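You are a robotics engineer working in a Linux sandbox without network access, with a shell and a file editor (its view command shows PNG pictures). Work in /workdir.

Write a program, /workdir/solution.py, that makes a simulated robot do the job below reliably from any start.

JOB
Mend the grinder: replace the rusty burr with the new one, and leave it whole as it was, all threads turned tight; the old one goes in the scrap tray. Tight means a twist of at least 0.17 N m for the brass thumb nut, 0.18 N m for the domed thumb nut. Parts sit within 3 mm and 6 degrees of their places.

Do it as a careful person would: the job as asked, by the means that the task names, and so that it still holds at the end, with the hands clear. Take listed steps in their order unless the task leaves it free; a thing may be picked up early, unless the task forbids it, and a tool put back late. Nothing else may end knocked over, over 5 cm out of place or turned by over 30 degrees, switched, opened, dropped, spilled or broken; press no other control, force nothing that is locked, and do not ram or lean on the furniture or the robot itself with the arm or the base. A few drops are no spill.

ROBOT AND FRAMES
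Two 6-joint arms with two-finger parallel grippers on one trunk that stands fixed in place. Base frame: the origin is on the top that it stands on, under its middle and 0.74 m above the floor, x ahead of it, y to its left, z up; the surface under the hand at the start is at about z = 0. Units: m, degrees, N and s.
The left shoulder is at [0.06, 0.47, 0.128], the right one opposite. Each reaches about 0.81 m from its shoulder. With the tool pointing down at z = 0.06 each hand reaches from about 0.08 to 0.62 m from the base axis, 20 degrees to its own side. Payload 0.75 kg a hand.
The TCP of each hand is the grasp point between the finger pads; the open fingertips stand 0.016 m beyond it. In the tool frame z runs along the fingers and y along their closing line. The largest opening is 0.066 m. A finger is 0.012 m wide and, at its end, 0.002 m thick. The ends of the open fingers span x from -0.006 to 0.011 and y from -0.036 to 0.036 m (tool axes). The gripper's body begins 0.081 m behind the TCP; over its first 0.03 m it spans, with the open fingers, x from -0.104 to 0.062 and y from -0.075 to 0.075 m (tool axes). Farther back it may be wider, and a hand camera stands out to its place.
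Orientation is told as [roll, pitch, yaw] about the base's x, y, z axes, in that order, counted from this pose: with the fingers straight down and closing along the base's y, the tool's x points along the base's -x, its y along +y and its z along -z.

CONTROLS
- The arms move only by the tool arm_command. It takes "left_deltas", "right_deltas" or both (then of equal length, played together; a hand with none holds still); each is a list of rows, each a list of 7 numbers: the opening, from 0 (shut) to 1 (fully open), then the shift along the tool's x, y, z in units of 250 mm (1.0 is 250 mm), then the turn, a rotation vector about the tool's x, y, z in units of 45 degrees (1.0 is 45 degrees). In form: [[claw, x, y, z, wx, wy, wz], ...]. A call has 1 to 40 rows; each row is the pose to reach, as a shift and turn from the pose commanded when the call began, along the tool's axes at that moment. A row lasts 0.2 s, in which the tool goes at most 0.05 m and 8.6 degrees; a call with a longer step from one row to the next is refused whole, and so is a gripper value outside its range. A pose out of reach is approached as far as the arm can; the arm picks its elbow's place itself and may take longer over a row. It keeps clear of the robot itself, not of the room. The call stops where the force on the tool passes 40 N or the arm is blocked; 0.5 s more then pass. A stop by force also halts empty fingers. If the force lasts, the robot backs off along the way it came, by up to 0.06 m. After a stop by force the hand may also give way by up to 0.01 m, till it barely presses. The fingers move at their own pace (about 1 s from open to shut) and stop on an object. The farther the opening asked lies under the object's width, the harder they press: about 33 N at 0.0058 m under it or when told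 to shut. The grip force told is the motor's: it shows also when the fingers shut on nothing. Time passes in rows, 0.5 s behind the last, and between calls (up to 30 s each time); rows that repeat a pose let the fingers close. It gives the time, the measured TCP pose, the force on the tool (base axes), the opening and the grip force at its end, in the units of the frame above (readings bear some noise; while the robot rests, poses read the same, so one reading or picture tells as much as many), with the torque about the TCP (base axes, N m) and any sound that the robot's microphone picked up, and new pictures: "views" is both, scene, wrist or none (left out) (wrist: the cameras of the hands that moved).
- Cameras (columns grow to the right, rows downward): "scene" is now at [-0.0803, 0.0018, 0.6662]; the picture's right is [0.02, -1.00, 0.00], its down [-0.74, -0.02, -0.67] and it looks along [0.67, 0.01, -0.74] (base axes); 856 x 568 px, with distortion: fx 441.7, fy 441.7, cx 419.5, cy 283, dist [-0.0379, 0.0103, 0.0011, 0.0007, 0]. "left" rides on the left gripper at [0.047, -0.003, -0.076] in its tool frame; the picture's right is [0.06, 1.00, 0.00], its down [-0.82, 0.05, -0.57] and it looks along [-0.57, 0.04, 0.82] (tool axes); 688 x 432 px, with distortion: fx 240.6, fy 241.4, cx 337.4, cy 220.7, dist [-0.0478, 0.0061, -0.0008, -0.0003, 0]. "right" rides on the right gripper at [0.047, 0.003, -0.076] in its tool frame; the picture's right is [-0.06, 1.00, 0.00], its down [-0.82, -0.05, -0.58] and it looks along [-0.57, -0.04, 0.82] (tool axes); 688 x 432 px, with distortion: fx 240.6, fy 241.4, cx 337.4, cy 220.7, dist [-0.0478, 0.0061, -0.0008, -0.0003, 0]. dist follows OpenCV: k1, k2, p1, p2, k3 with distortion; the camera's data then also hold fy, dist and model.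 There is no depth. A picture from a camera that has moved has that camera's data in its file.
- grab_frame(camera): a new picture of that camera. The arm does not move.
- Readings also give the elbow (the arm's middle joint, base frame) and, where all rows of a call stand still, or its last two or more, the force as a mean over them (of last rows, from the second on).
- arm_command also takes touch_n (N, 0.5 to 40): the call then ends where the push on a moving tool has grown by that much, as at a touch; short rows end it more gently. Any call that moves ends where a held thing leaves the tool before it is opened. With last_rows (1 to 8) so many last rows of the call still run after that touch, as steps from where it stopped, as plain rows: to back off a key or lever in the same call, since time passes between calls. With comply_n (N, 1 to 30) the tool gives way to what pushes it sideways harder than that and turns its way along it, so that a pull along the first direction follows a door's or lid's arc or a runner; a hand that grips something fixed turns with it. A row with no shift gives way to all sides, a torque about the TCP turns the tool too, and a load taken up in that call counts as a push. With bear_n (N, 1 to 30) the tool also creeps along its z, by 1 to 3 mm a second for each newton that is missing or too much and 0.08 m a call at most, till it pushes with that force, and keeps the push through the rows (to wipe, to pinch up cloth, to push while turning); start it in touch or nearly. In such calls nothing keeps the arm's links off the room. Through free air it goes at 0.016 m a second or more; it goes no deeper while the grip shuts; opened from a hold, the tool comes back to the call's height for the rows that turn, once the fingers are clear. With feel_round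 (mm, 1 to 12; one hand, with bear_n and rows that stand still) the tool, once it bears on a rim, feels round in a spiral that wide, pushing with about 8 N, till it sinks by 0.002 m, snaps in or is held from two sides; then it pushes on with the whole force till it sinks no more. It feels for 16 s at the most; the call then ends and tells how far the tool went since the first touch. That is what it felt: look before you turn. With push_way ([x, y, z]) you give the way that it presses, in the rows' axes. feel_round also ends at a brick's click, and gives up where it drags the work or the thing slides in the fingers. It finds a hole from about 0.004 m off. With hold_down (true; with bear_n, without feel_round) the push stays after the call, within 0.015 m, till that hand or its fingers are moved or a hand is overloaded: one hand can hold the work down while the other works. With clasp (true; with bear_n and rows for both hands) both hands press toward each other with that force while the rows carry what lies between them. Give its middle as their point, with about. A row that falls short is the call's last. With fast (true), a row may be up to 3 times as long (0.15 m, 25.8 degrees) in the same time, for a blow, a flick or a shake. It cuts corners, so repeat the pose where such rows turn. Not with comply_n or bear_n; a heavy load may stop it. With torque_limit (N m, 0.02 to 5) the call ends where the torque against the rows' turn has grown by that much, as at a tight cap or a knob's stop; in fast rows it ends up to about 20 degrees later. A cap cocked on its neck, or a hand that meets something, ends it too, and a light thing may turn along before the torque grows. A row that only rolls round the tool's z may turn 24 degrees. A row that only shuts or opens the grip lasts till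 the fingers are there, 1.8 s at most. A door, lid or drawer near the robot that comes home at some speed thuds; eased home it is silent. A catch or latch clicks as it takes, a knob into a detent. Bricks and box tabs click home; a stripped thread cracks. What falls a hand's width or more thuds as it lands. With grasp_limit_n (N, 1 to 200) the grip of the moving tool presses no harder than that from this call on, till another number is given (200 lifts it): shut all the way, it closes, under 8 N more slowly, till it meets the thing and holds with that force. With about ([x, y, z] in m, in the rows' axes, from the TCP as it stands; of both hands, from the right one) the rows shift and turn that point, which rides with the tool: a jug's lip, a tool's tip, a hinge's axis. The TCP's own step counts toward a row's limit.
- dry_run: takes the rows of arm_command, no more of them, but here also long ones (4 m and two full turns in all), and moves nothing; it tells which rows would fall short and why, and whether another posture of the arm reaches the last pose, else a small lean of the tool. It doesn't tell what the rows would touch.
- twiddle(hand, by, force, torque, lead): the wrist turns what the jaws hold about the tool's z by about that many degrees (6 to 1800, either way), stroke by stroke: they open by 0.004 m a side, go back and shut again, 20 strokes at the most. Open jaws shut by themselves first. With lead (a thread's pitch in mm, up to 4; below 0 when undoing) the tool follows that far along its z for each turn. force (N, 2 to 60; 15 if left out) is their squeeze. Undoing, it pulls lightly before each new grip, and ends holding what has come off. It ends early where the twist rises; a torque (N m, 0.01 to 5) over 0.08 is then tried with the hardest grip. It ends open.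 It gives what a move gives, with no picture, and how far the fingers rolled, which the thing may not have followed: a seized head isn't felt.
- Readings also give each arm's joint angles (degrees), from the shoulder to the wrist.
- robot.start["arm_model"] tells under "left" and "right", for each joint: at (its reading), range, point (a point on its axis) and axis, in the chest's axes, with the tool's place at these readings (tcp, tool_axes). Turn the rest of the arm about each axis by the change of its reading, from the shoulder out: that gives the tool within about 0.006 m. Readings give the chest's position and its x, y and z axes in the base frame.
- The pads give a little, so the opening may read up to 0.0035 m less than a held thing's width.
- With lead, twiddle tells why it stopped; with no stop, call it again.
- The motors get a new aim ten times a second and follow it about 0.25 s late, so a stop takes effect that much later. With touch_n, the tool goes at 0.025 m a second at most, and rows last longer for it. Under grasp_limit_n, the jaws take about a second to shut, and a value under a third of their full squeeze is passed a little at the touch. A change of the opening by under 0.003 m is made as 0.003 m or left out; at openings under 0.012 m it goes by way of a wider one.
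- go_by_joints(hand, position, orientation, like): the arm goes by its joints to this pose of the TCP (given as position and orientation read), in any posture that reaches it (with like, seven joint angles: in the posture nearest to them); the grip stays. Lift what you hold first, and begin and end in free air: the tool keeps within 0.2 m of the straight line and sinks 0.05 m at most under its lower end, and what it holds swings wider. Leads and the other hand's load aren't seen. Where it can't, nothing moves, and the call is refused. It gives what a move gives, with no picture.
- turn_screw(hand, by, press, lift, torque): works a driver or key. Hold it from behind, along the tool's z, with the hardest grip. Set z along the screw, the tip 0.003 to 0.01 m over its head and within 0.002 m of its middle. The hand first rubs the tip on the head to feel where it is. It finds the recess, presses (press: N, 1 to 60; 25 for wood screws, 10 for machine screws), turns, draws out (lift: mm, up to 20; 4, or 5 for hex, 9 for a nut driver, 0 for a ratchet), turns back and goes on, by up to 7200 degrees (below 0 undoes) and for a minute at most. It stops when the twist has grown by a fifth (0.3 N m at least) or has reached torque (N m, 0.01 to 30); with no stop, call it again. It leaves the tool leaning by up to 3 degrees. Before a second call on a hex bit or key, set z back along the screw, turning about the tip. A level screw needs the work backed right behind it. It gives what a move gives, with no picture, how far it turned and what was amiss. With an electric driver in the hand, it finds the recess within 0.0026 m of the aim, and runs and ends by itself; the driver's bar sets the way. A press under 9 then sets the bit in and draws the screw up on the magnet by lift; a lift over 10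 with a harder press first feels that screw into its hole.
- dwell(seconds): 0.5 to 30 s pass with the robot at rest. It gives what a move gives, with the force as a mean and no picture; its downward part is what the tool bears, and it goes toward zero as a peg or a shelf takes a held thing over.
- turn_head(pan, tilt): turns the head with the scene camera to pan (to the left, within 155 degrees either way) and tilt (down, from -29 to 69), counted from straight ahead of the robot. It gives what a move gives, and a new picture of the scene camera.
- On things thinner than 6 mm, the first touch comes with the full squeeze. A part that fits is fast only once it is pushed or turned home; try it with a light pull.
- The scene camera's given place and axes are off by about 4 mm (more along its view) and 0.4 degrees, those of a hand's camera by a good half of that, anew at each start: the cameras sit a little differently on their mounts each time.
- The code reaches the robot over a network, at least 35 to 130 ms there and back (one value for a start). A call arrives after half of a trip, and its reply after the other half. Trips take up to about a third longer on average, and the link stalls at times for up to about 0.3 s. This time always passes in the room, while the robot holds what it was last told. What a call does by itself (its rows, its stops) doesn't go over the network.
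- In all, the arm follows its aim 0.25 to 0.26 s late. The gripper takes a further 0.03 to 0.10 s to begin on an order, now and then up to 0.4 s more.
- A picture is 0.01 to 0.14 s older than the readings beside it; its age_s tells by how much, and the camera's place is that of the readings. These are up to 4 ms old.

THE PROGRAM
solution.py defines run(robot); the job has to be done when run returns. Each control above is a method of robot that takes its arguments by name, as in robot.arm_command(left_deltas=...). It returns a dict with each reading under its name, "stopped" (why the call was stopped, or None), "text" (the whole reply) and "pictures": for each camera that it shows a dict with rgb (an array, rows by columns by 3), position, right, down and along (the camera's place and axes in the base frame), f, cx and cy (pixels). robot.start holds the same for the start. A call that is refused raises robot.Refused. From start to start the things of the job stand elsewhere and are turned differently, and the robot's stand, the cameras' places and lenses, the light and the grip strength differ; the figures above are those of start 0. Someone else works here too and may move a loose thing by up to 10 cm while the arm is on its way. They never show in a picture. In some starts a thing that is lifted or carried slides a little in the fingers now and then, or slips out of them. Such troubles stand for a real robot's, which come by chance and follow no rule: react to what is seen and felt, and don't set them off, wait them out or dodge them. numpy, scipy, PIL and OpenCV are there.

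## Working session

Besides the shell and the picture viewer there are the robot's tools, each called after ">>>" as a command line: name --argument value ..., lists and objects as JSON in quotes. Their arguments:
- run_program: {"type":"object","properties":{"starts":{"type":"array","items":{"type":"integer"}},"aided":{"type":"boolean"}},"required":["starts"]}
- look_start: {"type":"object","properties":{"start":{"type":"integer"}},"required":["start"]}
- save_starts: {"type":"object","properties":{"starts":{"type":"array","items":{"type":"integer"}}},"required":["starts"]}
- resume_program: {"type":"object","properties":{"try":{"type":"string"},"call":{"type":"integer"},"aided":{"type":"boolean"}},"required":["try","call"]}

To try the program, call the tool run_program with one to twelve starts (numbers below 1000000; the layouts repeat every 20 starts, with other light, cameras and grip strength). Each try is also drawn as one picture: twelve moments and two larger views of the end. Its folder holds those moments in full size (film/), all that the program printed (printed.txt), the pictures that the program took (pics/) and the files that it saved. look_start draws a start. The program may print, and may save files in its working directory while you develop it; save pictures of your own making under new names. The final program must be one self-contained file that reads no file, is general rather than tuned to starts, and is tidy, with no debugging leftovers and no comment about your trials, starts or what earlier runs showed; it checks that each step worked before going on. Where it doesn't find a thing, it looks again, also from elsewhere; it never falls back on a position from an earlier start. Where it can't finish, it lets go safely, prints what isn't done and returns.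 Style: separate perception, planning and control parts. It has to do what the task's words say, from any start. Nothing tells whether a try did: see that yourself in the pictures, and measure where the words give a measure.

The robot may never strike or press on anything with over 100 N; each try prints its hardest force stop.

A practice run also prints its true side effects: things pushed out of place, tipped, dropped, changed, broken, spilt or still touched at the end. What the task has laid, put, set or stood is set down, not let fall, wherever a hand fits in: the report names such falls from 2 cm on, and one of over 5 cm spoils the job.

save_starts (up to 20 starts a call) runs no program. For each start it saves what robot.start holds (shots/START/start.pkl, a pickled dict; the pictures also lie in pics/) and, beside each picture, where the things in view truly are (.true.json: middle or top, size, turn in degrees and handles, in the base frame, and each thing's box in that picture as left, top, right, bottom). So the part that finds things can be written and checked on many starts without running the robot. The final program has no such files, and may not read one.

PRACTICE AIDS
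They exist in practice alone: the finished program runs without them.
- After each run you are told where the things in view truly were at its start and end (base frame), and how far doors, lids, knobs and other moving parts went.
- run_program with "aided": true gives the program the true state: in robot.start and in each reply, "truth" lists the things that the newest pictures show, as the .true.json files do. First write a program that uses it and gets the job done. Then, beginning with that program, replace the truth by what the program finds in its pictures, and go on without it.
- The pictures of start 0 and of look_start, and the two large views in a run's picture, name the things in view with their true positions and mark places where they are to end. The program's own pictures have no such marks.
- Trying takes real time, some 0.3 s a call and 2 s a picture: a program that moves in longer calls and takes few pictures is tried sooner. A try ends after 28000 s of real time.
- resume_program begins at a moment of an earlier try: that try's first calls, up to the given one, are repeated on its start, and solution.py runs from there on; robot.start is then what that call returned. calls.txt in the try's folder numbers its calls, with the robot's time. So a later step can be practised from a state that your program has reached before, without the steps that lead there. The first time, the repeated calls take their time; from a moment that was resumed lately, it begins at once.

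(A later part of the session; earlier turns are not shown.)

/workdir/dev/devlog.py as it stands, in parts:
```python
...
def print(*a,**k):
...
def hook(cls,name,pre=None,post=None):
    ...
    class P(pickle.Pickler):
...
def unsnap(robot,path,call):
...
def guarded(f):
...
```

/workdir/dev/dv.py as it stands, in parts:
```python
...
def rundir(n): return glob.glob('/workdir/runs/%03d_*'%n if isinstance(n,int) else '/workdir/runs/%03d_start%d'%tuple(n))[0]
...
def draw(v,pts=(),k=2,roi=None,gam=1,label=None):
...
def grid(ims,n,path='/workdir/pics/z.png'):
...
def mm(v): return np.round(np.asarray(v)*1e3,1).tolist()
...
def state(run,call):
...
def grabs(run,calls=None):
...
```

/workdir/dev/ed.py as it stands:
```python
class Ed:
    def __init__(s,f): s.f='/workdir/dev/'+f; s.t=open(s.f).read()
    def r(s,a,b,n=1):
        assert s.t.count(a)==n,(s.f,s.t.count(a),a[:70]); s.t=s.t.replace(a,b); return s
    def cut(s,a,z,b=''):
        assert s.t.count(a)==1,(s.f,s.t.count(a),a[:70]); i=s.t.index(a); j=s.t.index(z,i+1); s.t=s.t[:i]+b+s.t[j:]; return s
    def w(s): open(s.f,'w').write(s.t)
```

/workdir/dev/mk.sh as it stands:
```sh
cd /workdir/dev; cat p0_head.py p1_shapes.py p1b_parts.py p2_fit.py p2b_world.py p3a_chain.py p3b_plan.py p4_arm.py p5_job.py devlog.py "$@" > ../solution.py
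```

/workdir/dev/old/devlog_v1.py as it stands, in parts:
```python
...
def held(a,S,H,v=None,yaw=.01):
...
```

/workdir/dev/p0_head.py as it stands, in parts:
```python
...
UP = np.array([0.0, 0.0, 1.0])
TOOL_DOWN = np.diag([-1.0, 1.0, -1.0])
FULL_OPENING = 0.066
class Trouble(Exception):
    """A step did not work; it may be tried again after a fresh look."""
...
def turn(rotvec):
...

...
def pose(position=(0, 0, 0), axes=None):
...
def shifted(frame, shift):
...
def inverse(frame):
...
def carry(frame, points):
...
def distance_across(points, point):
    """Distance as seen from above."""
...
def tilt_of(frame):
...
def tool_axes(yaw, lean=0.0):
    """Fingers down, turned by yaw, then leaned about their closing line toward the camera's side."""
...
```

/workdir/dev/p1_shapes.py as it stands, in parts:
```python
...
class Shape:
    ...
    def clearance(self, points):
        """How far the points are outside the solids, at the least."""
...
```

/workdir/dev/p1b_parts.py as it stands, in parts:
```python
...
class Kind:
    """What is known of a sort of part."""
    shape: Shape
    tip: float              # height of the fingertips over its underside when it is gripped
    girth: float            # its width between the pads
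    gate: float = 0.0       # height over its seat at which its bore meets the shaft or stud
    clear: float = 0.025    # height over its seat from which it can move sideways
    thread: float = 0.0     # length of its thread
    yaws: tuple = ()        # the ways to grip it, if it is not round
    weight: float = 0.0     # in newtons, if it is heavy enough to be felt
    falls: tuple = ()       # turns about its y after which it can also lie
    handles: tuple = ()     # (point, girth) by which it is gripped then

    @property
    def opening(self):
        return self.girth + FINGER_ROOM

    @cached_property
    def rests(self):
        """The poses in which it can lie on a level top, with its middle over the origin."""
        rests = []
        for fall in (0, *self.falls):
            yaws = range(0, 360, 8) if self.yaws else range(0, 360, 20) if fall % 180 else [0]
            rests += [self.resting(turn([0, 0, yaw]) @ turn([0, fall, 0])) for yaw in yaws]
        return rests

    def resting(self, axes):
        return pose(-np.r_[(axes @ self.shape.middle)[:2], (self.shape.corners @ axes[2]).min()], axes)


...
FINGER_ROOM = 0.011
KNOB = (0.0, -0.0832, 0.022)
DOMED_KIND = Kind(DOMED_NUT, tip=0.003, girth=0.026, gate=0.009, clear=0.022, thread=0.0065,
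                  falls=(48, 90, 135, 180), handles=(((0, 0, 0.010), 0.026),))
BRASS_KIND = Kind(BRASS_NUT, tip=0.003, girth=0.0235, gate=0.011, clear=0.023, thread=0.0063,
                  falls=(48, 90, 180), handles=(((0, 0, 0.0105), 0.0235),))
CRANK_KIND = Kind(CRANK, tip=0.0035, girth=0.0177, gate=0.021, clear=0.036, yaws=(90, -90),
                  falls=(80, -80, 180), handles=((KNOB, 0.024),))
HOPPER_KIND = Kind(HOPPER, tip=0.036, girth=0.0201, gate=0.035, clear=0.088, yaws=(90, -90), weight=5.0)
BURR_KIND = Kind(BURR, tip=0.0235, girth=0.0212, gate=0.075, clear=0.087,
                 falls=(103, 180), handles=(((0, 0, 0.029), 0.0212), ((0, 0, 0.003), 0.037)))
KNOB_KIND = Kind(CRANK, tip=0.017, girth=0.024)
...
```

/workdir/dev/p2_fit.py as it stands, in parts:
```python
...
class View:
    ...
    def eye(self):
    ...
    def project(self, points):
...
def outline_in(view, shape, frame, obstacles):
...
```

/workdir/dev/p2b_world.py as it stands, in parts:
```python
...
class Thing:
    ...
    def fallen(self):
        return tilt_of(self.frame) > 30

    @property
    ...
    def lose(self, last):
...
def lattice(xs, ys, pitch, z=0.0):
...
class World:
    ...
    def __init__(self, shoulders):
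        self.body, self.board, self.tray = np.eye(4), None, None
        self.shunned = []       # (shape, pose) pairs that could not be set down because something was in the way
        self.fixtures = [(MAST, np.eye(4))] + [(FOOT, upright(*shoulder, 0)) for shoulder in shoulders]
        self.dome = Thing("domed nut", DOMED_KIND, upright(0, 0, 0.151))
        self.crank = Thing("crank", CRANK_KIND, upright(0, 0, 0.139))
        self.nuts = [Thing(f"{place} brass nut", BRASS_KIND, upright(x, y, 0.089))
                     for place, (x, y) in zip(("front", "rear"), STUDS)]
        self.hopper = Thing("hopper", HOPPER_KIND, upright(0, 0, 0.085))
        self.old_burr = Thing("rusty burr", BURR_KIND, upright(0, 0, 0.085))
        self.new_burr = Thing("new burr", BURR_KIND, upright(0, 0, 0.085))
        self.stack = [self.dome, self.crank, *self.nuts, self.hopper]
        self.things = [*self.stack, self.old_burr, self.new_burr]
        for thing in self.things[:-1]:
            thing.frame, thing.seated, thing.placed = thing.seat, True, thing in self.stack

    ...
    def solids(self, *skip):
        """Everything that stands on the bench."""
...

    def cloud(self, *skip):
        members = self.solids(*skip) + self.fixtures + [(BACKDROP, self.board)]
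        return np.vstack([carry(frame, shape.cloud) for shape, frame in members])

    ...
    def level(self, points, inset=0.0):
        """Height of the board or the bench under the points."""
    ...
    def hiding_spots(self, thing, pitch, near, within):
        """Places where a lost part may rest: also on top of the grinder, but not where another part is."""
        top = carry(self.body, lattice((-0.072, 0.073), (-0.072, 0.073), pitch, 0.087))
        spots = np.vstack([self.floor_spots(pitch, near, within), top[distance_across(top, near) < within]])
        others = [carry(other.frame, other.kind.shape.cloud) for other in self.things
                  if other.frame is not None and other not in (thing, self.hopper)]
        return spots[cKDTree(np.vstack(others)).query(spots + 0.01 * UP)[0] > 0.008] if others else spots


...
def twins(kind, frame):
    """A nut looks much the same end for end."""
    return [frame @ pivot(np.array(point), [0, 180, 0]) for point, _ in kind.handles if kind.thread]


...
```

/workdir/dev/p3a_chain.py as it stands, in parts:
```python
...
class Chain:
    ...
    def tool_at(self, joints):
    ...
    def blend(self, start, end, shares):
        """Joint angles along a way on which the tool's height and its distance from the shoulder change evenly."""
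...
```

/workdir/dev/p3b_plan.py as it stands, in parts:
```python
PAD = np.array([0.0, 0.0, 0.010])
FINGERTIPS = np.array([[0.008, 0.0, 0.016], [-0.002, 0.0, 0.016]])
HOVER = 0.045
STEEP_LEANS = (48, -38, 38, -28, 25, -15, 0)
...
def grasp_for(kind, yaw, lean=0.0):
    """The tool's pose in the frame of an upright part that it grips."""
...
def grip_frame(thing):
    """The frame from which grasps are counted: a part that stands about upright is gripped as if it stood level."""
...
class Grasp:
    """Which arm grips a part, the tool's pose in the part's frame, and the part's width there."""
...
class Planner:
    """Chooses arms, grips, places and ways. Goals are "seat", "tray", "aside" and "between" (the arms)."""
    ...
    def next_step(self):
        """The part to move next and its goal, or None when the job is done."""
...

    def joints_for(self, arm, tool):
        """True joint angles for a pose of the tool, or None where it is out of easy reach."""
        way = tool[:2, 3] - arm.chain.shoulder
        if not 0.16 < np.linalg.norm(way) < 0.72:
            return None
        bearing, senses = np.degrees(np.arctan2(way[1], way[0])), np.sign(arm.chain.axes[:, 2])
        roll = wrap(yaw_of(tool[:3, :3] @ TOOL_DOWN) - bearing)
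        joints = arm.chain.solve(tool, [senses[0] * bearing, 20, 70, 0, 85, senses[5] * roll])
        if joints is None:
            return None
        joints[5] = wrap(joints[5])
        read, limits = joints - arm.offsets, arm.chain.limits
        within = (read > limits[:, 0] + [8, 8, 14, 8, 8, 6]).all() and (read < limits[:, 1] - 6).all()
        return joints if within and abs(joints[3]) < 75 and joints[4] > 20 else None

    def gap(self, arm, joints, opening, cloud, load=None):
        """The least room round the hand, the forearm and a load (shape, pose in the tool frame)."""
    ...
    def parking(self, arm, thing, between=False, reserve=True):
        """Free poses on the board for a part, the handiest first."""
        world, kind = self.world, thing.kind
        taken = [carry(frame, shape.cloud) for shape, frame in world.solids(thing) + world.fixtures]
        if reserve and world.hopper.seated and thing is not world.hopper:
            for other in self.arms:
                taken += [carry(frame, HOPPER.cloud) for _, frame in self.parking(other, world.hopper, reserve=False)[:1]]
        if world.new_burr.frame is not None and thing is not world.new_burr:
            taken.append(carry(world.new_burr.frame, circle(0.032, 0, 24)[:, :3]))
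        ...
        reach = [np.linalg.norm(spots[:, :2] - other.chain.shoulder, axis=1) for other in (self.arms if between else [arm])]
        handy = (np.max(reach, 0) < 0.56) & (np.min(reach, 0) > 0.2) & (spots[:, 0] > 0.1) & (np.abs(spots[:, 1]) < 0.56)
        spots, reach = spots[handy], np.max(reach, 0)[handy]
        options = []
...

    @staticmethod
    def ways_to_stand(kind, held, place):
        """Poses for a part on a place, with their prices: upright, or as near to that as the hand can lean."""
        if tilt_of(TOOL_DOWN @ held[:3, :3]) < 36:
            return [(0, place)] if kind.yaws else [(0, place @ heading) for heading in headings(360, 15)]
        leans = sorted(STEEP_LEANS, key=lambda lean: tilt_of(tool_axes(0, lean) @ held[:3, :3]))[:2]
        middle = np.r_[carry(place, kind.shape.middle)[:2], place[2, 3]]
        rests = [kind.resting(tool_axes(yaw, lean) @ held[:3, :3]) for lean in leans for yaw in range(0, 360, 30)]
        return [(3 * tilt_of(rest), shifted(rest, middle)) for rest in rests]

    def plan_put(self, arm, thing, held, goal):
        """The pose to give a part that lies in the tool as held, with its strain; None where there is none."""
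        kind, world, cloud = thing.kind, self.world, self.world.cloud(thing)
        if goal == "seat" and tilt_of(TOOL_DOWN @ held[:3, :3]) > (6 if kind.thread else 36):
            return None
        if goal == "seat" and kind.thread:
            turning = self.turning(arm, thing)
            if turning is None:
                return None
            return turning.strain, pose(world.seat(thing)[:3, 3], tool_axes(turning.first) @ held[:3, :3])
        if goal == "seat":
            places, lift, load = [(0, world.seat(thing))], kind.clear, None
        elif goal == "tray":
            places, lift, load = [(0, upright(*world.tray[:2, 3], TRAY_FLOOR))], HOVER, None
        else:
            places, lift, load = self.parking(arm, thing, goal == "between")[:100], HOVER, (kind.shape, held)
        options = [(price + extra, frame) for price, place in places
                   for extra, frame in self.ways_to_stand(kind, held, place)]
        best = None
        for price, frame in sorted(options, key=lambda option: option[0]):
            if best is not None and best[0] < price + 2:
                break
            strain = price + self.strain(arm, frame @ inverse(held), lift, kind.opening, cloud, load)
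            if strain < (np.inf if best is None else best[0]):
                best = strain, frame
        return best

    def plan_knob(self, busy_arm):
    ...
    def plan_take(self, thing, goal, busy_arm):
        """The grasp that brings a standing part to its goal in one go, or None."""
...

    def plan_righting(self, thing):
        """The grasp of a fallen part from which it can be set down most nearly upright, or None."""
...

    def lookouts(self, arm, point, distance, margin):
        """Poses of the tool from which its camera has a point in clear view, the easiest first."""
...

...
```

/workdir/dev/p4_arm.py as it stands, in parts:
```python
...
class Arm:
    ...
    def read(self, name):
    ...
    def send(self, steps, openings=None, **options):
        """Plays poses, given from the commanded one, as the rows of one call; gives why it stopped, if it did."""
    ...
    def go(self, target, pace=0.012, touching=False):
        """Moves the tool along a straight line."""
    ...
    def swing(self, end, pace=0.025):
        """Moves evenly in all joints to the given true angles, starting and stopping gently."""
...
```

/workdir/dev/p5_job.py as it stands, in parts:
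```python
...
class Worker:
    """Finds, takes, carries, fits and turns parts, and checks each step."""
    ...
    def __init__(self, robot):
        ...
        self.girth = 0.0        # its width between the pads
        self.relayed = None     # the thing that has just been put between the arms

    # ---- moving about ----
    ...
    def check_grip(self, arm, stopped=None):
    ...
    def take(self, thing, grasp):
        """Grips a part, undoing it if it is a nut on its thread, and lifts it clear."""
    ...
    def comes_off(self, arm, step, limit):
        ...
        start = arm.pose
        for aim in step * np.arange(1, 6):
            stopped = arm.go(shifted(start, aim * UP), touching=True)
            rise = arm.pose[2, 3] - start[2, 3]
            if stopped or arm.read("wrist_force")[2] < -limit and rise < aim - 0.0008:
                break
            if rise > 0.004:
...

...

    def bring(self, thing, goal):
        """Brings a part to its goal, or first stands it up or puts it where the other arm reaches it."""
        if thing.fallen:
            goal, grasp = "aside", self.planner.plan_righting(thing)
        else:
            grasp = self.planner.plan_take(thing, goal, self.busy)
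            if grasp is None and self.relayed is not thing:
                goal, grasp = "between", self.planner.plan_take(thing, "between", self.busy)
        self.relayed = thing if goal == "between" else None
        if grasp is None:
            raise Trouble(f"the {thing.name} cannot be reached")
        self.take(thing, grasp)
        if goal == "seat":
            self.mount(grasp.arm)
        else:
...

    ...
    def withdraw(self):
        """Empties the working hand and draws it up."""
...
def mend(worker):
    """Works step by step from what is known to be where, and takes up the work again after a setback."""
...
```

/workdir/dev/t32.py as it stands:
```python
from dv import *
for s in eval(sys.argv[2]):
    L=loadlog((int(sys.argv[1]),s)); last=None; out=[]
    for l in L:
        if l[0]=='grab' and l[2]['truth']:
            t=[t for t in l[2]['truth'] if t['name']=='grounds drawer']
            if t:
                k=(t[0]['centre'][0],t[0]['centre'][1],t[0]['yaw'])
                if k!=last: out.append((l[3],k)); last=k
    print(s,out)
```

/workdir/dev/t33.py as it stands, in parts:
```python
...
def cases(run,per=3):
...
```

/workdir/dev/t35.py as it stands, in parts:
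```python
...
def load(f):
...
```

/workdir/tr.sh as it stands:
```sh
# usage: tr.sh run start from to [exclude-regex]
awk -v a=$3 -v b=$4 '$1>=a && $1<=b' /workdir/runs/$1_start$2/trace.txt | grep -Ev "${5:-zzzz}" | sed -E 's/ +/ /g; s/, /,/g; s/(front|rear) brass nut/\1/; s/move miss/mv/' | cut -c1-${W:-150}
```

```bash
cd /workdir/dev; cat > /tmp/e3.py <<'E'
import sys; sys.path.insert(0,'/workdir/dev')
from ed import Ed
e=Ed('p1b_parts.py')
e.r("# (point, girth) by which it is gripped then","# points by which it is gripped then")
e.r("handles=(((0, 0, 0.010), 0.026),))","handles=((0, 0, 0.010),))")
e.r("handles=(((0, 0, 0.0105), 0.0235),))","handles=((0, 0, 0.0105),))")
e.r("handles=((KNOB, 0.024),))","handles=(KNOB, (0, 0, 0.006)))")
e.r("falls=(103, 180), handles=(((0, 0, 0.029), 0.0212), ((0, 0, 0.003), 0.037)))","falls=(107, 180), handles=((0, 0, 0.029), (0, 0, 0.017), (0, 0, 0.003)))")
e.w()
e=Ed('p2b_world.py')
e.r("for point, _ in kind.handles if","for point in kind.handles if")
e.r("        return tilt_of(self.frame) > 30\n","        return bool(self.kind.falls) and tilt_of(self.frame) > 30\n")
e.r('''        top = carry(self.body, lattice((-0.072, 0.073), (-0.072, 0.073), pitch, 0.087))
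''','''        levels = [(0.072, 0.087), (0.04, 0.097)]
        if self.hopper.seated:
            levels += [(0.036, 0.11), (0.06, 0.124), (0.06, 0.136)]
        top = carry(self.body, np.vstack([lattice((-half, half), (-half, half), pitch, z) for half, z in levels]))
''')
e.r('''        self.shunned = []       # (shape, pose) pairs that could not be set down because something was in the way
''','''        self.shunned = []       # (shape, pose) pairs: places that proved bad for setting a part down
''')
e.w()
e=Ed('p3b_plan.py')
e.r('''    def joints_for(self''','''    def plan_move(self, thing, goal, busy_arm):
        """The part, goal and grasp of a step, or of a move that makes the step possible; None if there is none."""
        for aim in [] if thing.fallen else [goal, "between"]:
            grasp = self.plan_take(thing, aim, busy_arm)
            if grasp is not None:
                return thing, aim, grasp
            self.world.shunned.append((thing.kind.shape, thing.frame))
        for other in self.world.loose_near(thing, 0.05):
            self.world.shunned.append((other.kind.shape, other.frame))
            standing = other is not thing and not other.fallen
            grasp = self.plan_take(other, "aside", busy_arm) if standing else self.plan_rescue(other)
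            if grasp is not None:
                return other, "aside", grasp
        return None

    def joints_for(self''')
e.r("(np.max(reach, 0) < 0.56)","(np.max(reach, 0) < 0.62)")
e.r('''key=lambda lean: tilt_of(tool_axes(0, lean) @ held[:3, :3]))[:2]''','''key=lambda lean: tilt_of(tool_axes(0, lean) @ held[:3, :3]) + 0.2 * abs(lean))[:2]''')
e.r('''            if strain < (np.inf if best is None else best[0]):
                best = strain, frame
        return best
''','''            if strain < (np.inf if best is None else best[0]) and (goal != "between" or self.shared(thing, frame)):
                best = strain, frame
        return best

    def shared(self, thing, frame):
        """Whether both arms could take a part from this pose, straight from above."""
        kind, cloud = thing.kind, self.world.cloud(thing)
        return all(any(np.isfinite(self.strain(arm, frame @ grasp_for(kind, yaw), HOVER, kind.opening + 0.01, cloud))
                       for yaw in kind.yaws or range(0, 360, 60)) for arm in self.arms)
''')
e.cut('    def plan_righting(','    def lookouts(','''    @staticmethod
    def rough_grasps(thing):
        """All ways to pinch a part however it lies: (price, the tool's pose, girth).

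        The price grows with the tilt that is left after setting it down, and where the pads meet it at a slant.
        """
        points, axis = carry(thing.frame, thing.kind.shape.cloud), thing.frame[:3, 2]
        heading = np.degrees(np.arctan2(axis[1], axis[0])) if abs(axis[2]) < 0.9 else np.degrees(np.arctan2(*thing.frame[1::-1, 0]))
        for (rank, handle), skew, lean in product(enumerate(thing.kind.handles), range(0, 360, 30), STEEP_LEANS):
            axes = tool_axes(heading + skew, lean)
            tool = pose(carry(thing.frame, handle) - axes @ PAD, axes)
            tool = shifted(tool, max(0.0, points[:, 2].min() + 0.003 - carry(tool, FINGERTIPS)[:, 2].min()) * UP)
            x, y, z = (carry(inverse(tool), points) - FINGERTIPS.mean(0)).T
            pinched = y[(z < 0) & (np.abs(x) < 0.005 - 0.28 * z)]
            if len(pinched) and 0.012 < np.ptp(pinched) < FULL_OPENING - FINGER_ROOM:
                slant = abs(axes[:, 1] @ axis)
                price = 3 * tilt_of(TOOL_DOWN @ axes.T @ thing.frame[:3, :3]) + 600 * slant * (1.1 - slant) + 10 * rank
                yield price, tool @ pose((0, (pinched.min() + pinched.max()) / 2, 0)), np.ptp(pinched) - 0.002

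    def plan_rescue(self, thing):
        """The grasp with which a fallen or hemmed-in part is best brought into the open and stood up, or None."""
        cloud, options = self.world.cloud(), []
        for price, tool, girth in sorted(self.rough_grasps(thing), key=lambda option: option[0]):
            for arm in self.arms if len(options) < 8 else []:
                strain = self.strain(arm, tool, HOVER, girth + FINGER_ROOM, cloud)
                if np.isfinite(strain):
                    options.append((price + strain, Grasp(arm, inverse(grip_frame(thing)) @ tool, girth)))
        for _, grasp in sorted(options, key=lambda option: option[0]):
            if self.plan_put(grasp.arm, thing, inverse(grasp.frame), "aside") is not None:
                return grasp
        return None

''')
e.w()
e=Ed('p2b_world.py')
e.r('''    def cloud(self, *skip):''','''    def loose_near(self, thing, within):
        """The loose parts that come close to a part, itself first."""
        tree = cKDTree(carry(thing.frame, thing.kind.shape.cloud))
        gaps = {other: tree.query(carry(other.frame, other.kind.shape.cloud))[0].min() - (other is thing)
                for other in self.things if other.frame is not None and not other.seated and not other.placed}
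        return sorted((other for other in gaps if gaps[other] < within), key=gaps.get)

    def cloud(self, *skip):''')
e.w()
e=Ed('p5_job.py')
e.r('''        self.relayed = None     # the thing that has just been put between the arms
''','')
e.r('''        for aim in step * np.arange(1, 6):
            stopped = arm.go(shifted(start, aim * UP), touching=True)
            rise = arm.pose[2, 3] - start[2, 3]
            if stopped or arm.read("wrist_force")[2] < -limit and rise < aim - 0.0008:
''','''        for aim in step * np.arange(1, 13):
            stopped = arm.go(shifted(start, aim * UP), touching=True)
            rise, pull = arm.pose[2, 3] - start[2, 3], -arm.read("wrist_force")[2]
            if stopped or pull > limit + 5 * (rise > 0.001) and rise < aim - 0.0008:
''')
e.cut('    def bring(','        self.take(thing, grasp)\n        if goal','''    def bring(self, thing, goal):
        """Brings a part to its goal, or first frees it, stands it up or puts it where the other arm reaches it."""
        plan = self.planner.plan_move(thing, goal, self.busy)
        if plan is None:
            buried = self.world.hopper.seated and thing.raised and not thing.seated
            thing.lose(thing.frame)
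            thing.buried = buried
            raise Trouble(f"the {thing.name} cannot be reached where it lies")
        thing, goal, grasp = plan
''')
e.w()
E
python /tmp/e3.py; cat t5.py; cat > t44.py <<'E'
from dv import *
import time
for run,call in [((19,2),371),((19,17),670),((19,5),82)]:
    w=state(run,call); P=w.planner; t,g=P.next_step(); t0=time.time(); r=P.plan_move(t,g,w.busy)
    print(run,t.name,g,mm(t.frame[:3,3]),'%.0fs'%(time.time()-t0),end=' -> ')
    if r:
        th,g,G=r; T=G.tool(th); p=P.plan_put(G.arm,th,inverse(G.frame),g)
        print(th.name,g,G.arm.side,'girth',mm(G.girth),'lean %.0f'%tilt_of(T[:3,:3]@TOOL_DOWN),'slant %.2f'%abs(T[:3,1]@th.frame[:3,2]),mm(p[1][:3,3]),round(tilt_of(p[1])))
    else: print(None)
E
export OMP_NUM_THREADS=1 OPENBLAS_NUM_THREADS=1; python t44.py
```

```text
from dv import *
import json,time
class Fake: pass
def setup(n):
    Fake.start=s=pickle.load(open('/workdir/shots/%d/start.pkl'%n,'rb')); rig=Rig(Fake); T={t['name']:t for t in json.load(open('/workdir/shots/%d/pics/000_scene.true.json'%n))['things']}
    W=World([a.chain.shoulder for a in rig.arms]); g=T['coffee grinder']['centre']; W.move_body(upright(g[0],g[1],.012)); W.board=upright(g[0]+.06,g[1],.012); W.tray=upright(*T['scrap tray']['centre'][:2],0,90)
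    W.new_burr.frame=upright(*T['burr']['centre'][:2],.012)
    return rig,W,Planner(W,rig.arms)
if __name__=='__main__':
    rig,W,P=setup(17); th=W.dome
    a,g=P.plan_take(th,'aside',None); print(a.side)
    j=P.joints_for(a,shifted(th.frame@g,th.kind.clear*UP)); th.frame=None; th.seated=False; st,F=P.plan_put(a,th,inverse(g),'aside'); a.joints=j
    print(st,F[:3,3]); cloud=W.cloud()
    tool=F@g; low=P.joints_for(a,tool); print(low, P.gap(a,low,.037,cloud), P.gap(a,low,.057,cloud[cloud[:,2]>tool[2,3]-.005]))
    e=P.joints_for(a,shifted(tool,.025*UP))
    for s in np.linspace(0,1,11):
        q=j+s*(e-j); print(q.round(),mm(a.chain.tool_at(q)[:3,3]),P.gap(a,q,.026,cloud,(th.kind.shape,inverse(g))))
(19, 2) rusty burr tray [310.0, -53.5, 35.2] 10s -> rusty burr aside right girth 44.6 lean 38 slant 0.82 [306.3, -165.7, 29.8] 63
(19, 17) rear brass nut seat [360.3, -0.6, 13.3] 27s -> rear brass nut between left girth 23.5 lean 10 slant 0.00 [400.0, 0.0, 12.0] 0
(19, 5) domed nut aside [338.4, 42.0, 106.7] 2s -> None
```

```bash
cd /workdir/dev; cat > t45.py <<'E'
from dv import *
import time
rng=np.random.default_rng(int(sys.argv[1])); cases=[]
for run in [(18,1),(18,18),(18,17)]:
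    S=pickle.load(open(rundir(run)+'/state.pkl','rb'))
    cases+=[(run,c,k) for c,(k,b) in S.items() if len(k)==2 and k[1]!='find' and k[0]!='hopper']
n=0
while n<int(sys.argv[2]):
    run,c,(name,goal)=cases[rng.integers(len(cases))]; w=state(run,c); W=w.world; P=w.planner; P.turnings={}; th=[t for t in W.things if t.name==name][0]; th.lose(th.frame)
    k=th.kind; F=k.resting(turn([0,0,rng.uniform(0,360)])@turn([0,rng.choice([0,*k.falls]),0]))
    r=rng.choice([rng.uniform(.08,.13),rng.uniform(.1,.3)]); a=rng.uniform(0,6.28); p=W.body[:3,3]+[r*np.cos(a),r*np.sin(a),0]; p[2]=W.level(p); F=shifted(F,p)
    pts=carry(F,k.shape.cloud)
    if p[0]>W.board[0,3]+.17 or min(s.clearance(carry(inverse(f),pts)).min() for s,f in W.solids()+W.fixtures)<0.001: continue
    th.frame=F; n+=1; t0=time.time(); res=P.plan_move(th,goal,None); out='%s %s rel %s tilt %d %.0fs: '%(run[1],name,np.round((p-W.body[:3,3])[:2]*1e3).tolist(),tilt_of(F),time.time()-t0)
    if res:
        t,g,G=res; T=G.tool(t); pp=P.plan_put(G.arm,t,inverse(G.frame),g); sl=abs(T[:3,1]@t.frame[:3,2])
        if t is not th or .2<sl<.94 or time.time()-t0>25: print(out,t.name if t is not th else '',g,'lean %.0f slant %.2f -> %d'%(tilt_of(T[:3,:3]@TOOL_DOWN),sl,tilt_of(pp[1])),flush=True)
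    else: print(out,'NONE',flush=True)
E
export OMP_NUM_THREADS=1 OPENBLAS_NUM_THREADS=1; (timeout 550 python t45.py 1 45 > /tmp/a.txt 2>&1 &  timeout 550 python t45.py 2 45 > /tmp/b.txt 2>&1; wait); cat /tmp/a.txt /tmp/b.txt
```

```text
18 rear brass nut rel [-21.0, 126.0] tilt 48 79s:   aside lean 15 slant 0.74 -> 47
17 domed nut rel [-101.0, 15.0] tilt 48 1s:  NONE
17 rear brass nut rel [-205.0, -38.0] tilt 48 3s:   aside lean 28 slant 0.74 -> 47
18 domed nut rel [-42.0, -198.0] tilt 0 90s:   between lean 10 slant 0.00 -> 0
17 domed nut rel [-61.0, -113.0] tilt 90 3s:   aside lean 48 slant 0.50 -> 30
17 rear brass nut rel [21.0, 97.0] tilt 90 3s:   aside lean 38 slant 0.50 -> 32
17 crank rel [-109.0, 24.0] tilt 0 2s:  NONE
18 rear brass nut rel [54.0, -107.0] tilt 48 2s:   aside lean 28 slant 0.64 -> 40
18 domed nut rel [-105.0, 42.0] tilt 180 1s:  NONE
18 domed nut rel [-266.0, 4.0] tilt 90 1s:  NONE
18 rear brass nut rel [196.0, -45.0] tilt 0 33s:   between lean 20 slant 0.00 -> 0
17 front brass nut rel [156.0, -174.0] tilt 0 40s:   aside lean 0 slant 0.00 -> 0
18 domed nut rel [-109.0, 5.0] tilt 48 1s:  NONE
18 front brass nut rel [-107.0, -165.0] tilt 90 4s:   aside lean 38 slant 0.50 -> 30
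17 rusty burr rel [219.0, -120.0] tilt 107 3s:   aside lean 38 slant 0.83 -> 66
1 front brass nut rel [203.0, -15.0] tilt 180 1s:  NONE
```

```bash
cd /workdir/dev; cat > t46.py <<'E'
from dv import *
import time,collections
def case(run,name,goal,rel,fall,yaw=0):
    S=pickle.load(open(rundir(run)+'/state.pkl','rb')); c=[c for c,(k,b) in S.items() if k==(name,goal)][0]
    w=state(run,c); W=w.world; P=w.planner; P.turnings={}; th=[t for t in W.things if t.name==name][0]; th.lose(th.frame); k=th.kind
    p=W.body[:3,3]+[rel[0]/1e3,rel[1]/1e3,0]; p[2]=W.level(p); th.frame=shifted(k.resting(turn([0,0,yaw])@turn([0,fall,0])),p); cloud=W.cloud(); C=collections.Counter()
    for price,tool,girth in P.rough_grasps(th):
        for a in w.arms:
            q=P.joints_for(a,tool)
            if q is None: C['reach']+=1; continue
            g=P.gap(a,q,girth+FINGER_ROOM,cloud)
            if g<.0005: C['gap']+=1; continue
            C['ok' if np.isfinite(P.strain(a,tool,HOVER,girth+FINGER_ROOM,cloud)) else 'strain']+=1
    print(name,rel,p[2],C,P.plan_rescue(th) is not None)
case((18,18),'domed nut','seat',(-105,42),180); case((18,18),'domed nut','seat',(-109,5),48); case((18,1),'front brass nut','seat',(203,-15),180); case((18,18),'domed nut','seat',(0,200),180)
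E
export OMP_NUM_THREADS=1 OPENBLAS_NUM_THREADS=1; python t46.py
```

```text
domed nut (-105, 42) 0.0 Counter({'gap': 119, 'reach': 49}) False
domed nut (-109, 5) 0.0 Counter({'gap': 125, 'reach': 43}) False
front brass nut (203, -15) 0.012 Counter({'reach': 128, 'gap': 37, 'ok': 2, 'strain': 1}) True
domed nut (0, 200) 0.012 Counter({'reach': 99, 'ok': 47, 'gap': 22}) True
```

```bash
cd /workdir/dev; cat > e_res.py <<'E'
class Done(BaseException): pass
DROP=dict(n=0,rng=np.random.default_rng(CFG.get('seed',1)),at=None,w=None,bad=0)
MOST_STEPS,MOST_SETBACKS=120,60
def _hover(w,a,goal,*x):
    DROP['w']=w
    if (w.load.name,goal)==CFG['key']:
        if DROP['n']>=len(CFG['drops']):
            if not CFG.get('go_on'): raise Done()
        else: DROP['at']=CFG['drops'][DROP['n']]; DROP['n']+=1; DROP['bad']=0
hook(Worker,'hover',pre=_hover)
def _wd(w):
    DROP['bad']+=1
    if DROP['bad']>CFG.get('bad',4): raise Done()
hook(Worker,'withdraw',pre=_wd)
_route=Planner.route
def _droute(self,arm,tool,opening,load=None,margin=0.014):
    way=_route(self,arm,tool,opening,load,margin)
    if DROP['at'] is None or not load: return way
    d=DROP['at']; DROP['at']=None; pts=[arm.joints+arm.offsets,*way]
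    _,i,q=min(((abs(distance_across(arm.chain.tool_at(q)[:3,3],tool[:3,3])-d),i,q) for i in range(len(way)) for q in arm.chain.blend(pts[i],pts[i+1],np.linspace(0.02,1,50))),key=lambda x:x[0])
    for q in way[:i]+[q]: arm.swing(q)
    print('DROP',DROP['w'].load.name,d,np.round(arm.pose[:3,3],2).tolist()); arm.send([np.eye(4)],[arm.width+.008]); arm.send([np.eye(4)],[0.0])
    if arm.width>.01: arm.send([np.eye(4)],[arm.width+.012]); arm.go(shifted(arm.pose,.03*UP)); arm.send([np.eye(4)],[0.0])
    DROP['w'].check_grip(arm)
    return way[i:]
Planner.route=_droute
def run(robot):
    w,key=unsnap(robot,'/workdir/runs/'+CFG['run'],CFG['call'])
    if not hasattr(w.planner,'turnings'): w.planner.turnings={}
    sv=Worker.survey; first=[1]
    def once(s):
        if first: first.pop()
        else: sv(s)
    Worker.survey=once; Worker.clear_view=lambda s:key==('withdraw',) and s.withdraw()
    def go():
        try: mend(w); print('whole')
        except Done: print('done',DROP['n'],DROP['bad'])
    guarded(go)
E
cat > res.sh <<'E'
cd /workdir/dev; echo "CFG=dict($1)" > e_cfg.py; sh mk.sh e_cfg.py e_res.py; cd /tmp && python -c "
import sys; sys.path.insert(0,'/workdir'); import solution; print('built')"
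E
sh res.sh "run='019_start5',call=82,key=('rusty burr','tray'),drops=[]"; grep BRING ../runs/018_start18/trace.txt ../runs/018_start1/trace.txt | sed 's/.*018_//; s/.trace.txt//; s/ t .*//' | tr '\n' ';'
```

```text
built
start18:15 BRING domed nut aside;start18:84 BRING crank aside;start18:117 BRING front brass nut aside;start18:213 BRING rear brass nut aside;start18:326 BRING hopper aside;start18:368 BRING rusty burr tray;start18:406 BRING new burr seat;start18:457 BRING hopper seat;start18:509 BRING rear brass nut seat;start18:613 BRING front brass nut seat;start18:703 BRING crank seat;start18:744 BRING domed nut seat;start1:15 BRING domed nut aside;start1:95 BRING crank aside;start1:131 BRING front brass nut aside;start1:222 BRING rear brass nut aside;start1:306 BRING hopper aside;start1:344 BRING rusty burr tray;start1:382 BRING new burr seat;start1:428 BRING hopper seat;start1:478 BRING rear brass nut seat;start1:567 BRING front brass nut seat;start1:648 BRING crank seat;start1:686 BRING domed nut seat;
```

>>> resume_program --try "019_start5" --call 82 --aided true

```text
start 5: the program ran to its end; ended at 1002 s after 406 calls; force stops 0; side effects: cm burr old is still touched; picture: runs/020_start5/film.png
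truly, at the start (base frame, m): grounds drawer middle [0.271, 0.06, 0.045], turned -90.0 degrees; burr middle [0.261, 0.228, 0.03], turned -107.0 degrees; iron hopper middle [0.295, 0.06, 0.124], turned -90.0 degrees; crank middle [0.295, 0.017, 0.169], turned -90.0 degrees; brass thumb nut middle [0.238, 0.117, 0.109], turned -90.0 degrees; brass thumb nut middle [0.352, 0.003, 0.109], turned -90.0 degrees; domed thumb nut middle [0.295, 0.06, 0.173], turned -90.0 degrees; rusty burr middle [0.295, 0.06, 0.115], turned -90.0 degrees; scrap top [0.28, -0.365, 0.004], turned -90.0 degrees; coffee grinder middle [0.295, 0.06, 0.092], turned -90.0 degrees; grinder parts board middle [0.355, 0.06, 0.006], turned -90.0 degrees; scrap tray middle [0.28, -0.365, 0.011], turned -90.0 degrees
truly, at the end (base frame, m): grounds drawer middle [0.263, 0.071, 0.045], turned -97.0 degrees; burr middle [0.261, 0.229, 0.03], turned -107.0 degrees; iron hopper middle [0.407, 0.249, 0.039], turned -91.0 degrees; crank middle [0.27, 0.367, 0.03], turned 0.0 degrees; brass thumb nut middle [0.227, 0.308, 0.02], turned -98.0 degrees; brass thumb nut middle [0.421, -0.204, 0.02], turned 171.0 degrees; domed thumb nut middle [0.428, 0.385, 0.022], turned -57.0 degrees; rusty burr middle [0.286, 0.068, 0.201], turned -96.0 degrees; scrap top [0.28, -0.365, 0.004], turned -90.0 degrees; coffee grinder middle [0.287, 0.068, 0.092], turned -97.0 degrees; grinder parts board middle [0.355, 0.061, 0.006], turned -90.0 degrees; grinder leaflet middle [0.676, 0.1, 0.133], turned -90.0 degrees
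84 Setback: the domed nut cannot be reached where it lies
460 Setback: the domed nut is not where it should be
488 done 0 3
488 cpu 209
```

```bash
cd /workdir; cd dev; OMP_NUM_THREADS=1 python t32.py 20 "[5]"; cd ..; grep -E "BRING|FIND|recog|PRINT|TAKE" runs/020_start5/trace.txt | cut -c1-130 | tail -22
```

```text
5 [(89, (0.271, 0.06, -90.0)), (270, (0.271, 0.059, -91.0)), (291, (0.27, 0.059, -92.0)), (368, (0.263, 0.071, -97.0))]
84 BRING domed nut aside t 215.8
84 PRINT Setback: the domed nut cannot be reached where it lies
94 BRING crank aside t 253.8
94   TAKE crank left lean 0 t 253.8
129 BRING front brass nut aside t 301.2
129   TAKE front brass nut left lean 0 t 301.2
217 BRING rear brass nut aside t 467.3
217   TAKE rear brass nut right lean 0 t 467.3
330 BRING hopper aside t 666.1
330   TAKE hopper left lean 0 t 666.1
388 FIND domed nut ([338, 42, 107], 44, 159) t 733.3
423    recognise domed nut ([340, 65, 105], 41, -2) TRUE d=[12, -12, 2] tilt 87 yaw -104.0
423 BRING domed nut aside t 903.3
423   TAKE domed nut left lean 15 t 903.3
460 PRINT Setback: the domed nut is not where it should be
462 FIND domed nut ([401, 360, 13], 0, -8) t 951.8
469    recognise domed nut ([382, 364, 16], 0, 0) TRUE d=[15, -12, 4] tilt 180 yaw -58.0
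469 BRING rusty burr tray t 967.3
469   TAKE rusty burr right lean 20 t 967.3
488 PRINT done 0 3
488 PRINT cpu 209
```

```bash
cd /workdir; W=170 sh tr.sh 020 5 334 388 "xx" | grep -v "feel miss"; W=230 sh tr.sh 020 5 388 470 "feel miss|fix|move miss|travel"
```

```text
334 fix [-1.5,-1.1,-0.1] [-0.3,-0.1,0.3] 0.82 212 w121
334 fix [-1.6,-1.1,-0.1] [-0.3,-0.1,0.4] 0.83 213 w122
334 sight hopper True 0.70/128#0 [-0.2,0.2,0.2] [0.0,0.0,-3.0] TRUE d=[9,-10,0] tilt 0 yaw -92.0
335 mv [0.6,-1.8,1.8] p [303.4,46.8,175.0] F [2.5,-5.3,1.6] Tz -0.02 w 30.9/0
336 fix [-0.4,-0.4,-0.2] [0.0,-0.0,-0.1] 0.79 166 w89
336 sight hopper True 0.74/116#0 [-0.1,0.3,0.5] [0.0,0.0,-3.0] TRUE d=[9,-9,0] tilt 0 yaw -92.0
337 mv [-1.3,-1.5,-0.6] p [301.7,47.5,150.9] F [2.8,-5.7,3.1] Tz -0.01 w 30.6/0
338 fix [-0.1,-0.2,0.5] [-0.0,-0.1,-0.1] 0.55 95 w36
338 fix [-0.6,-0.2,0.7] [-0.0,-0.5,0.0] 0.67 115 w51
338 sight hopper True 0.66/85#0 [0.3,0.3,0.4] [0.0,-0.0,-3.0] TRUE d=[10,-9,0] tilt 0 yaw -91.0
350 pull False p [301.7,54.1,152.2] F [1.1,-8.9,10.4] Tz 0.0 w 20.4/33
355 pull True p [299.1,57.7,156.8] F [-5.5,2.2,-19.1] Tz -0.18 w 20.4/33
356 mv [-0.0,1.0,-23.4] p [299.0,58.8,163.4] F [-5.4,2.4,-20.3] Tz -0.12 w 20.4/33
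365 wiggle False p [298.8,59.2,169.8] F [-1.4,-2.8,-1.1] Tz -0.26 w 20.1/33
366 mv [9.9,5.8,3.5] p [309.0,63.5,203.2] F [1.2,-1.5,-7.3] Tz -0.02 w 20.1/33
367 mv [0.4,3.0,3.4] p [299.4,60.7,236.7] F [-3.9,5.2,-9.2] Tz -0.03 w 20.1/33
368 load 0.70/116#0 H [-7.2,0.3,57.2] rel [-8.3,7.6,82.2] [-2.8,2.0,-6.7] TRUE d=[10,-10,1] tilt 4 yaw -95.0
369 mv [-0.3,0.2,0.9] p [299.2,60.9,243.4] F [-3.8,7.4,-9.4] Tz -0.01 w 20.1/33
371 travel left miss [-2.3,-0.6,3.3] q [34.0,17.0,88.0,-7.0,82.0,-57.0] p [417.8,240.7,118.0] F [6.3,-4.5,-6.4] Tz 0.02 w 20.1/33
372 load 0.66/110#4 H [-7.2,0.4,57.4] rel [102.2,195.6,-36.8] [-0.4,0.4,-2.9] TRUE d=[14,-11,2] tilt 1 yaw -91.0
384 lowered 2.3 p [420.6,240.4,72.1] F [-3.5,1.9,7.1] Tz 0.05 w 20.1/33
387 mv [0.4,-0.7,0.6] p [421.3,239.5,107.2] F [0.3,0.3,-2.3] Tz -0.04 w 30.9/0
388 sight hopper True 0.72/136#0 [421.1,238.5,13.8] [-0.0,-0.0,-2.0] TRUE d=[14,-10,2] tilt 0 yaw -91.0
388 FIND domed nut ([338,42,107],44,159) t 733.3
388 sight hopper True 0.72/136#0 [421.1,238.5,13.8] [-0.0,-0.0,-2.0] TRUE d=[14,-10,2] tilt 0 yaw -91.0
388 FIND domed nut ([338,42,107],44,159) t 733.3
391 guesses domed nut [('0.68 0.43/36',([340,64,104],53,14)),('0.65 0.49/34',([317,70,117],42,-177)),('0.63 0.47/37',([295,67,115],56,120))] TRUE d=[13,-11,0] tilt 87 yaw -104.0
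393 guesses domed nut [('0.78 0.69/31',([425,227,30],130,177)),('0.78 0.67/22',([446,224,35],135,179)),('0.71 0.57/27',([349,66,106],48,-180))] TRUE d=[82,151,-86] tilt 87 yaw -104.0 at [0.335,0.076,0.11]
394 guesses domed nut [('0.76 0.70/31',([431,226,21],51,14)),('0.70 0.60/47',([286,57,117],140,146)),('0.68 0.52/45',([501,-182,30],134,-178))] TRUE d=[104,150,-83] tilt 87 yaw -104.0 at [0.335,0.076,0.11]
395 guesses domed nut [('0.76 0.65/22',([445,225,34],135,179)),('0.71 0.55/21',([439,258,20],48,-99)),('0.69 0.54/25',([500,287,29],134,-179))] TRUE d=[103,149,-83] tilt 87 yaw -104.0 at [0.335,0.076,0.11]
397 guesses domed nut [('0.60 0.43/36',([340,74,116],93,-14)),('0.57 0.39/22',([333,76,115],46,-161)),('0.55 0.43/22',([468,181,27],93,-1))] TRUE d=[15,-4,5] tilt 87 yaw -104.0
399 guesses domed nut [('0.75 0.59/34',([450,243,26],84,178)),('0.62 0.38/20',([413,244,19],46,119)),('0.62 0.55/45',([325,160,19],51,-100))] TRUE d=[105,167,-83] tilt 87 yaw -104.0 at [0.335,0.076,0.11]
401 guesses domed nut [('0.74 0.76/74',([281,146,35],126,79)),('0.73 0.71/70',([261,148,33],126,71)),('0.72 0.58/57',([367,170,19],56,-97))] TRUE d=[-52,78,-81] tilt 87 yaw -104.0 at [0.335,0.076,0.11]
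403 guesses domed nut [('0.79 0.57/51',([14,-45,21],137,5)),('0.74 0.51/50',([2,-52,20],136,0)),('0.67 0.44/36',([282,62,107],53,-179))] TRUE d=[-314,-120,-96] tilt 87 yaw -104.0 at [0.335,0.076,0.11]
407 guesses domed nut [('0.73 0.59/50',([216,-18,24],45,79)),('0.68 0.57/47',([221,9,24],87,176)),('0.66 0.59/50',([322,-37,28],133,-88))] TRUE d=[-117,-87,-79] tilt 87 yaw -104.0 at [0.335,0.076,0.11]
409 guesses domed nut [('0.57 0.49/42',([575,-118,25],135,176)),('0.53 0.37/32',([498,-292,32],126,178)),('0.52 0.34/29',([501,-130,32],127,179))] TRUE d=[233,-193,-92] tilt 87 yaw -104.0 at [0.335,0.076,0.11]
411 guesses domed nut [('0.67 0.49/37',([300,-322,14],104,-90)),('0.63 0.53/47',([305,-412,14],89,-92)),('0.59 0.47/35',([263,-310,20],122,-99))] TRUE d=[-35,-408,-98] tilt 87 yaw -104.0 at [0.335,0.076,0.11]
414 guesses domed nut [('0.72 0.62/45',([321,362,26],103,91)),('0.66 0.49/48',([511,393,32],139,177)),('0.61 0.48/34',([489,349,35],135,-178))] TRUE d=[-15,295,-86] tilt 87 yaw -104.0 at [0.335,0.076,0.11]
416 guesses domed nut [('0.94 0.70/56',([346,64,99],2,0)),('0.72 0.57/49',([346,68,130],135,178)),('0.72 0.53/37',([294,83,118],40,-99))] TRUE d=[12,-12,-1] tilt 87 yaw -104.0
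423 guesses domed nut [('0.86 0.66/55',([340,65,106],42,-2)),('0.77 0.56/48',([353,64,120],138,172)),('0.76 0.47/38',([346,64,98],4,0))] TRUE d=[12,-11,3] tilt 87 yaw -104.0
423 guesses domed nut [('0.79 0.50/42',([355,64,109],87,168)),('0.78 0.49/39',([338,70,115],92,-13)),('0.74 0.52/44',([344,74,106],48,-38))] TRUE d=[11,-10,0] tilt 87 yaw -104.0
423 recognise domed nut ([340,65,105],41,-2) TRUE d=[12,-12,2] tilt 87 yaw -104.0
423 BRING domed nut aside t 903.3
423 TAKE domed nut left lean 15 t 903.3
426 sight domed nut True 0.65/54#0 [341.4,66.2,97.3] tl 47 TRUE d=[14,-10,-6] tilt 87 yaw -104.0
429 sight domed nut True 0.59/48#0 [340.0,64.4,96.2] tl 49 TRUE d=[13,-12,-7] tilt 87 yaw -104.0
432 sight domed nut True 0.49/40#0 [340.4,64.4,96.7] tl 48 TRUE d=[13,-12,-7] tilt 87 yaw -104.0
441 load 0.58/28#6 H [1.3,-0.3,18.5] rel [44.3,12.1,-44.4] [3.3,41.9,-1.8] TRUE d=[13,-11,-7] tilt 87 yaw -104.0
444 load 0.59/30#6 H [-0.3,0.2,20.0] rel [62.6,311.3,-103.5] [-1.4,-4.4,-7.4] TRUE d=[23,-12,-2] tilt 129 yaw -72.0 at [0.378,0.369,0.071]
455 lowered 0.6 p [395.3,361.6,31.7] F [-1.6,0.7,7.4] Tz 0.0 w 25.8/33
459 sight domed nut False 0.20/16#0 [401.4,360.4,12.6] tl 0 TRUE d=[34,-16,1] tilt 180 yaw -58.0 at [0.367,0.376,0.022]
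460 sight domed nut False 0.23/18#0 [401.4,360.4,12.6] tl 0 TRUE d=[34,-16,1] tilt 180 yaw -58.0 at [0.367,0.376,0.022]
460 PRINT Setback: the domed nut is not where it should be
460 WITHDRAW
462 FIND domed nut ([401,360,13],0,-8) t 951.8
465 guesses domed nut [('1.09 0.79/63',([383,362,13],0,0)),('0.61 0.51/27',([350,237,26],85,-1)),('0.61 0.43/36',([371,293,36],135,57))] TRUE d=[16,-14,1] tilt 180 yaw -58.0 at [0.367,0.376,0.022]
469 guesses domed nut [('1.09 0.75/60',([382,364,16],0,0)),('1.08 0.76/61',([390,359,16],54,141)),('1.00 0.65/52',([391,364,17],48,-178))] TRUE d=[15,-12,4] tilt 180 yaw -58.0
469 guesses domed nut [('0.96 0.72/58',([382,365,15],0,0)),('0.93 0.72/58',([386,372,20],43,-120)),('0.92 0.69/64',([382,365,34],166,136))] TRUE d=[15,-11,3] tilt 180 yaw -58.0
469 recognise domed nut ([382,364,16],0,0) TRUE d=[15,-12,4] tilt 180 yaw -58.0
469 BRING rusty burr tray t 967.3
469 TAKE rusty burr right lean 20 t 967.3
```

```bash
cd /workdir/dev; export OMP_NUM_THREADS=1; cat > crop.py <<'E'
from dv import *
def crops(run,calls,point=None,half=34,k=4,shape=None):
    ims=[]
    for v in grabs(run,set(calls)):
        F=max(v.d['fits'],key=lambda f:f[3]*f[4])[2] if point is None else None
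        p=np.array(point) if point is not None else carry(F,[0,0,.01]); u=v.project(p[None])[0]; u=np.clip(u,half,[688-half,432-half])
        pts=[] if shape is None else [outline_in(v,shape,F,())]
        ims.append(draw(v,pts,k,(int(u[0])-half,int(u[1])-half,int(u[0])+half,int(u[1])+half)))
    return ims
E
cat > t47.py <<'E'
from crop import *
ims=crops((20,5),range(463,470),(.382,.364,.023))+crops((20,5),range(415,433),(.344,.064,.11))+crops((20,5),[441,444])+crops((18,18),range(80,85))+crops((18,18),range(745,753))+crops((18,1),range(687,692))
grid(ims[:16],4)
E
python t47.py
```

```text
pics 80 grabs 79
pics 80 grabs 79
pics 80 grabs 79
```

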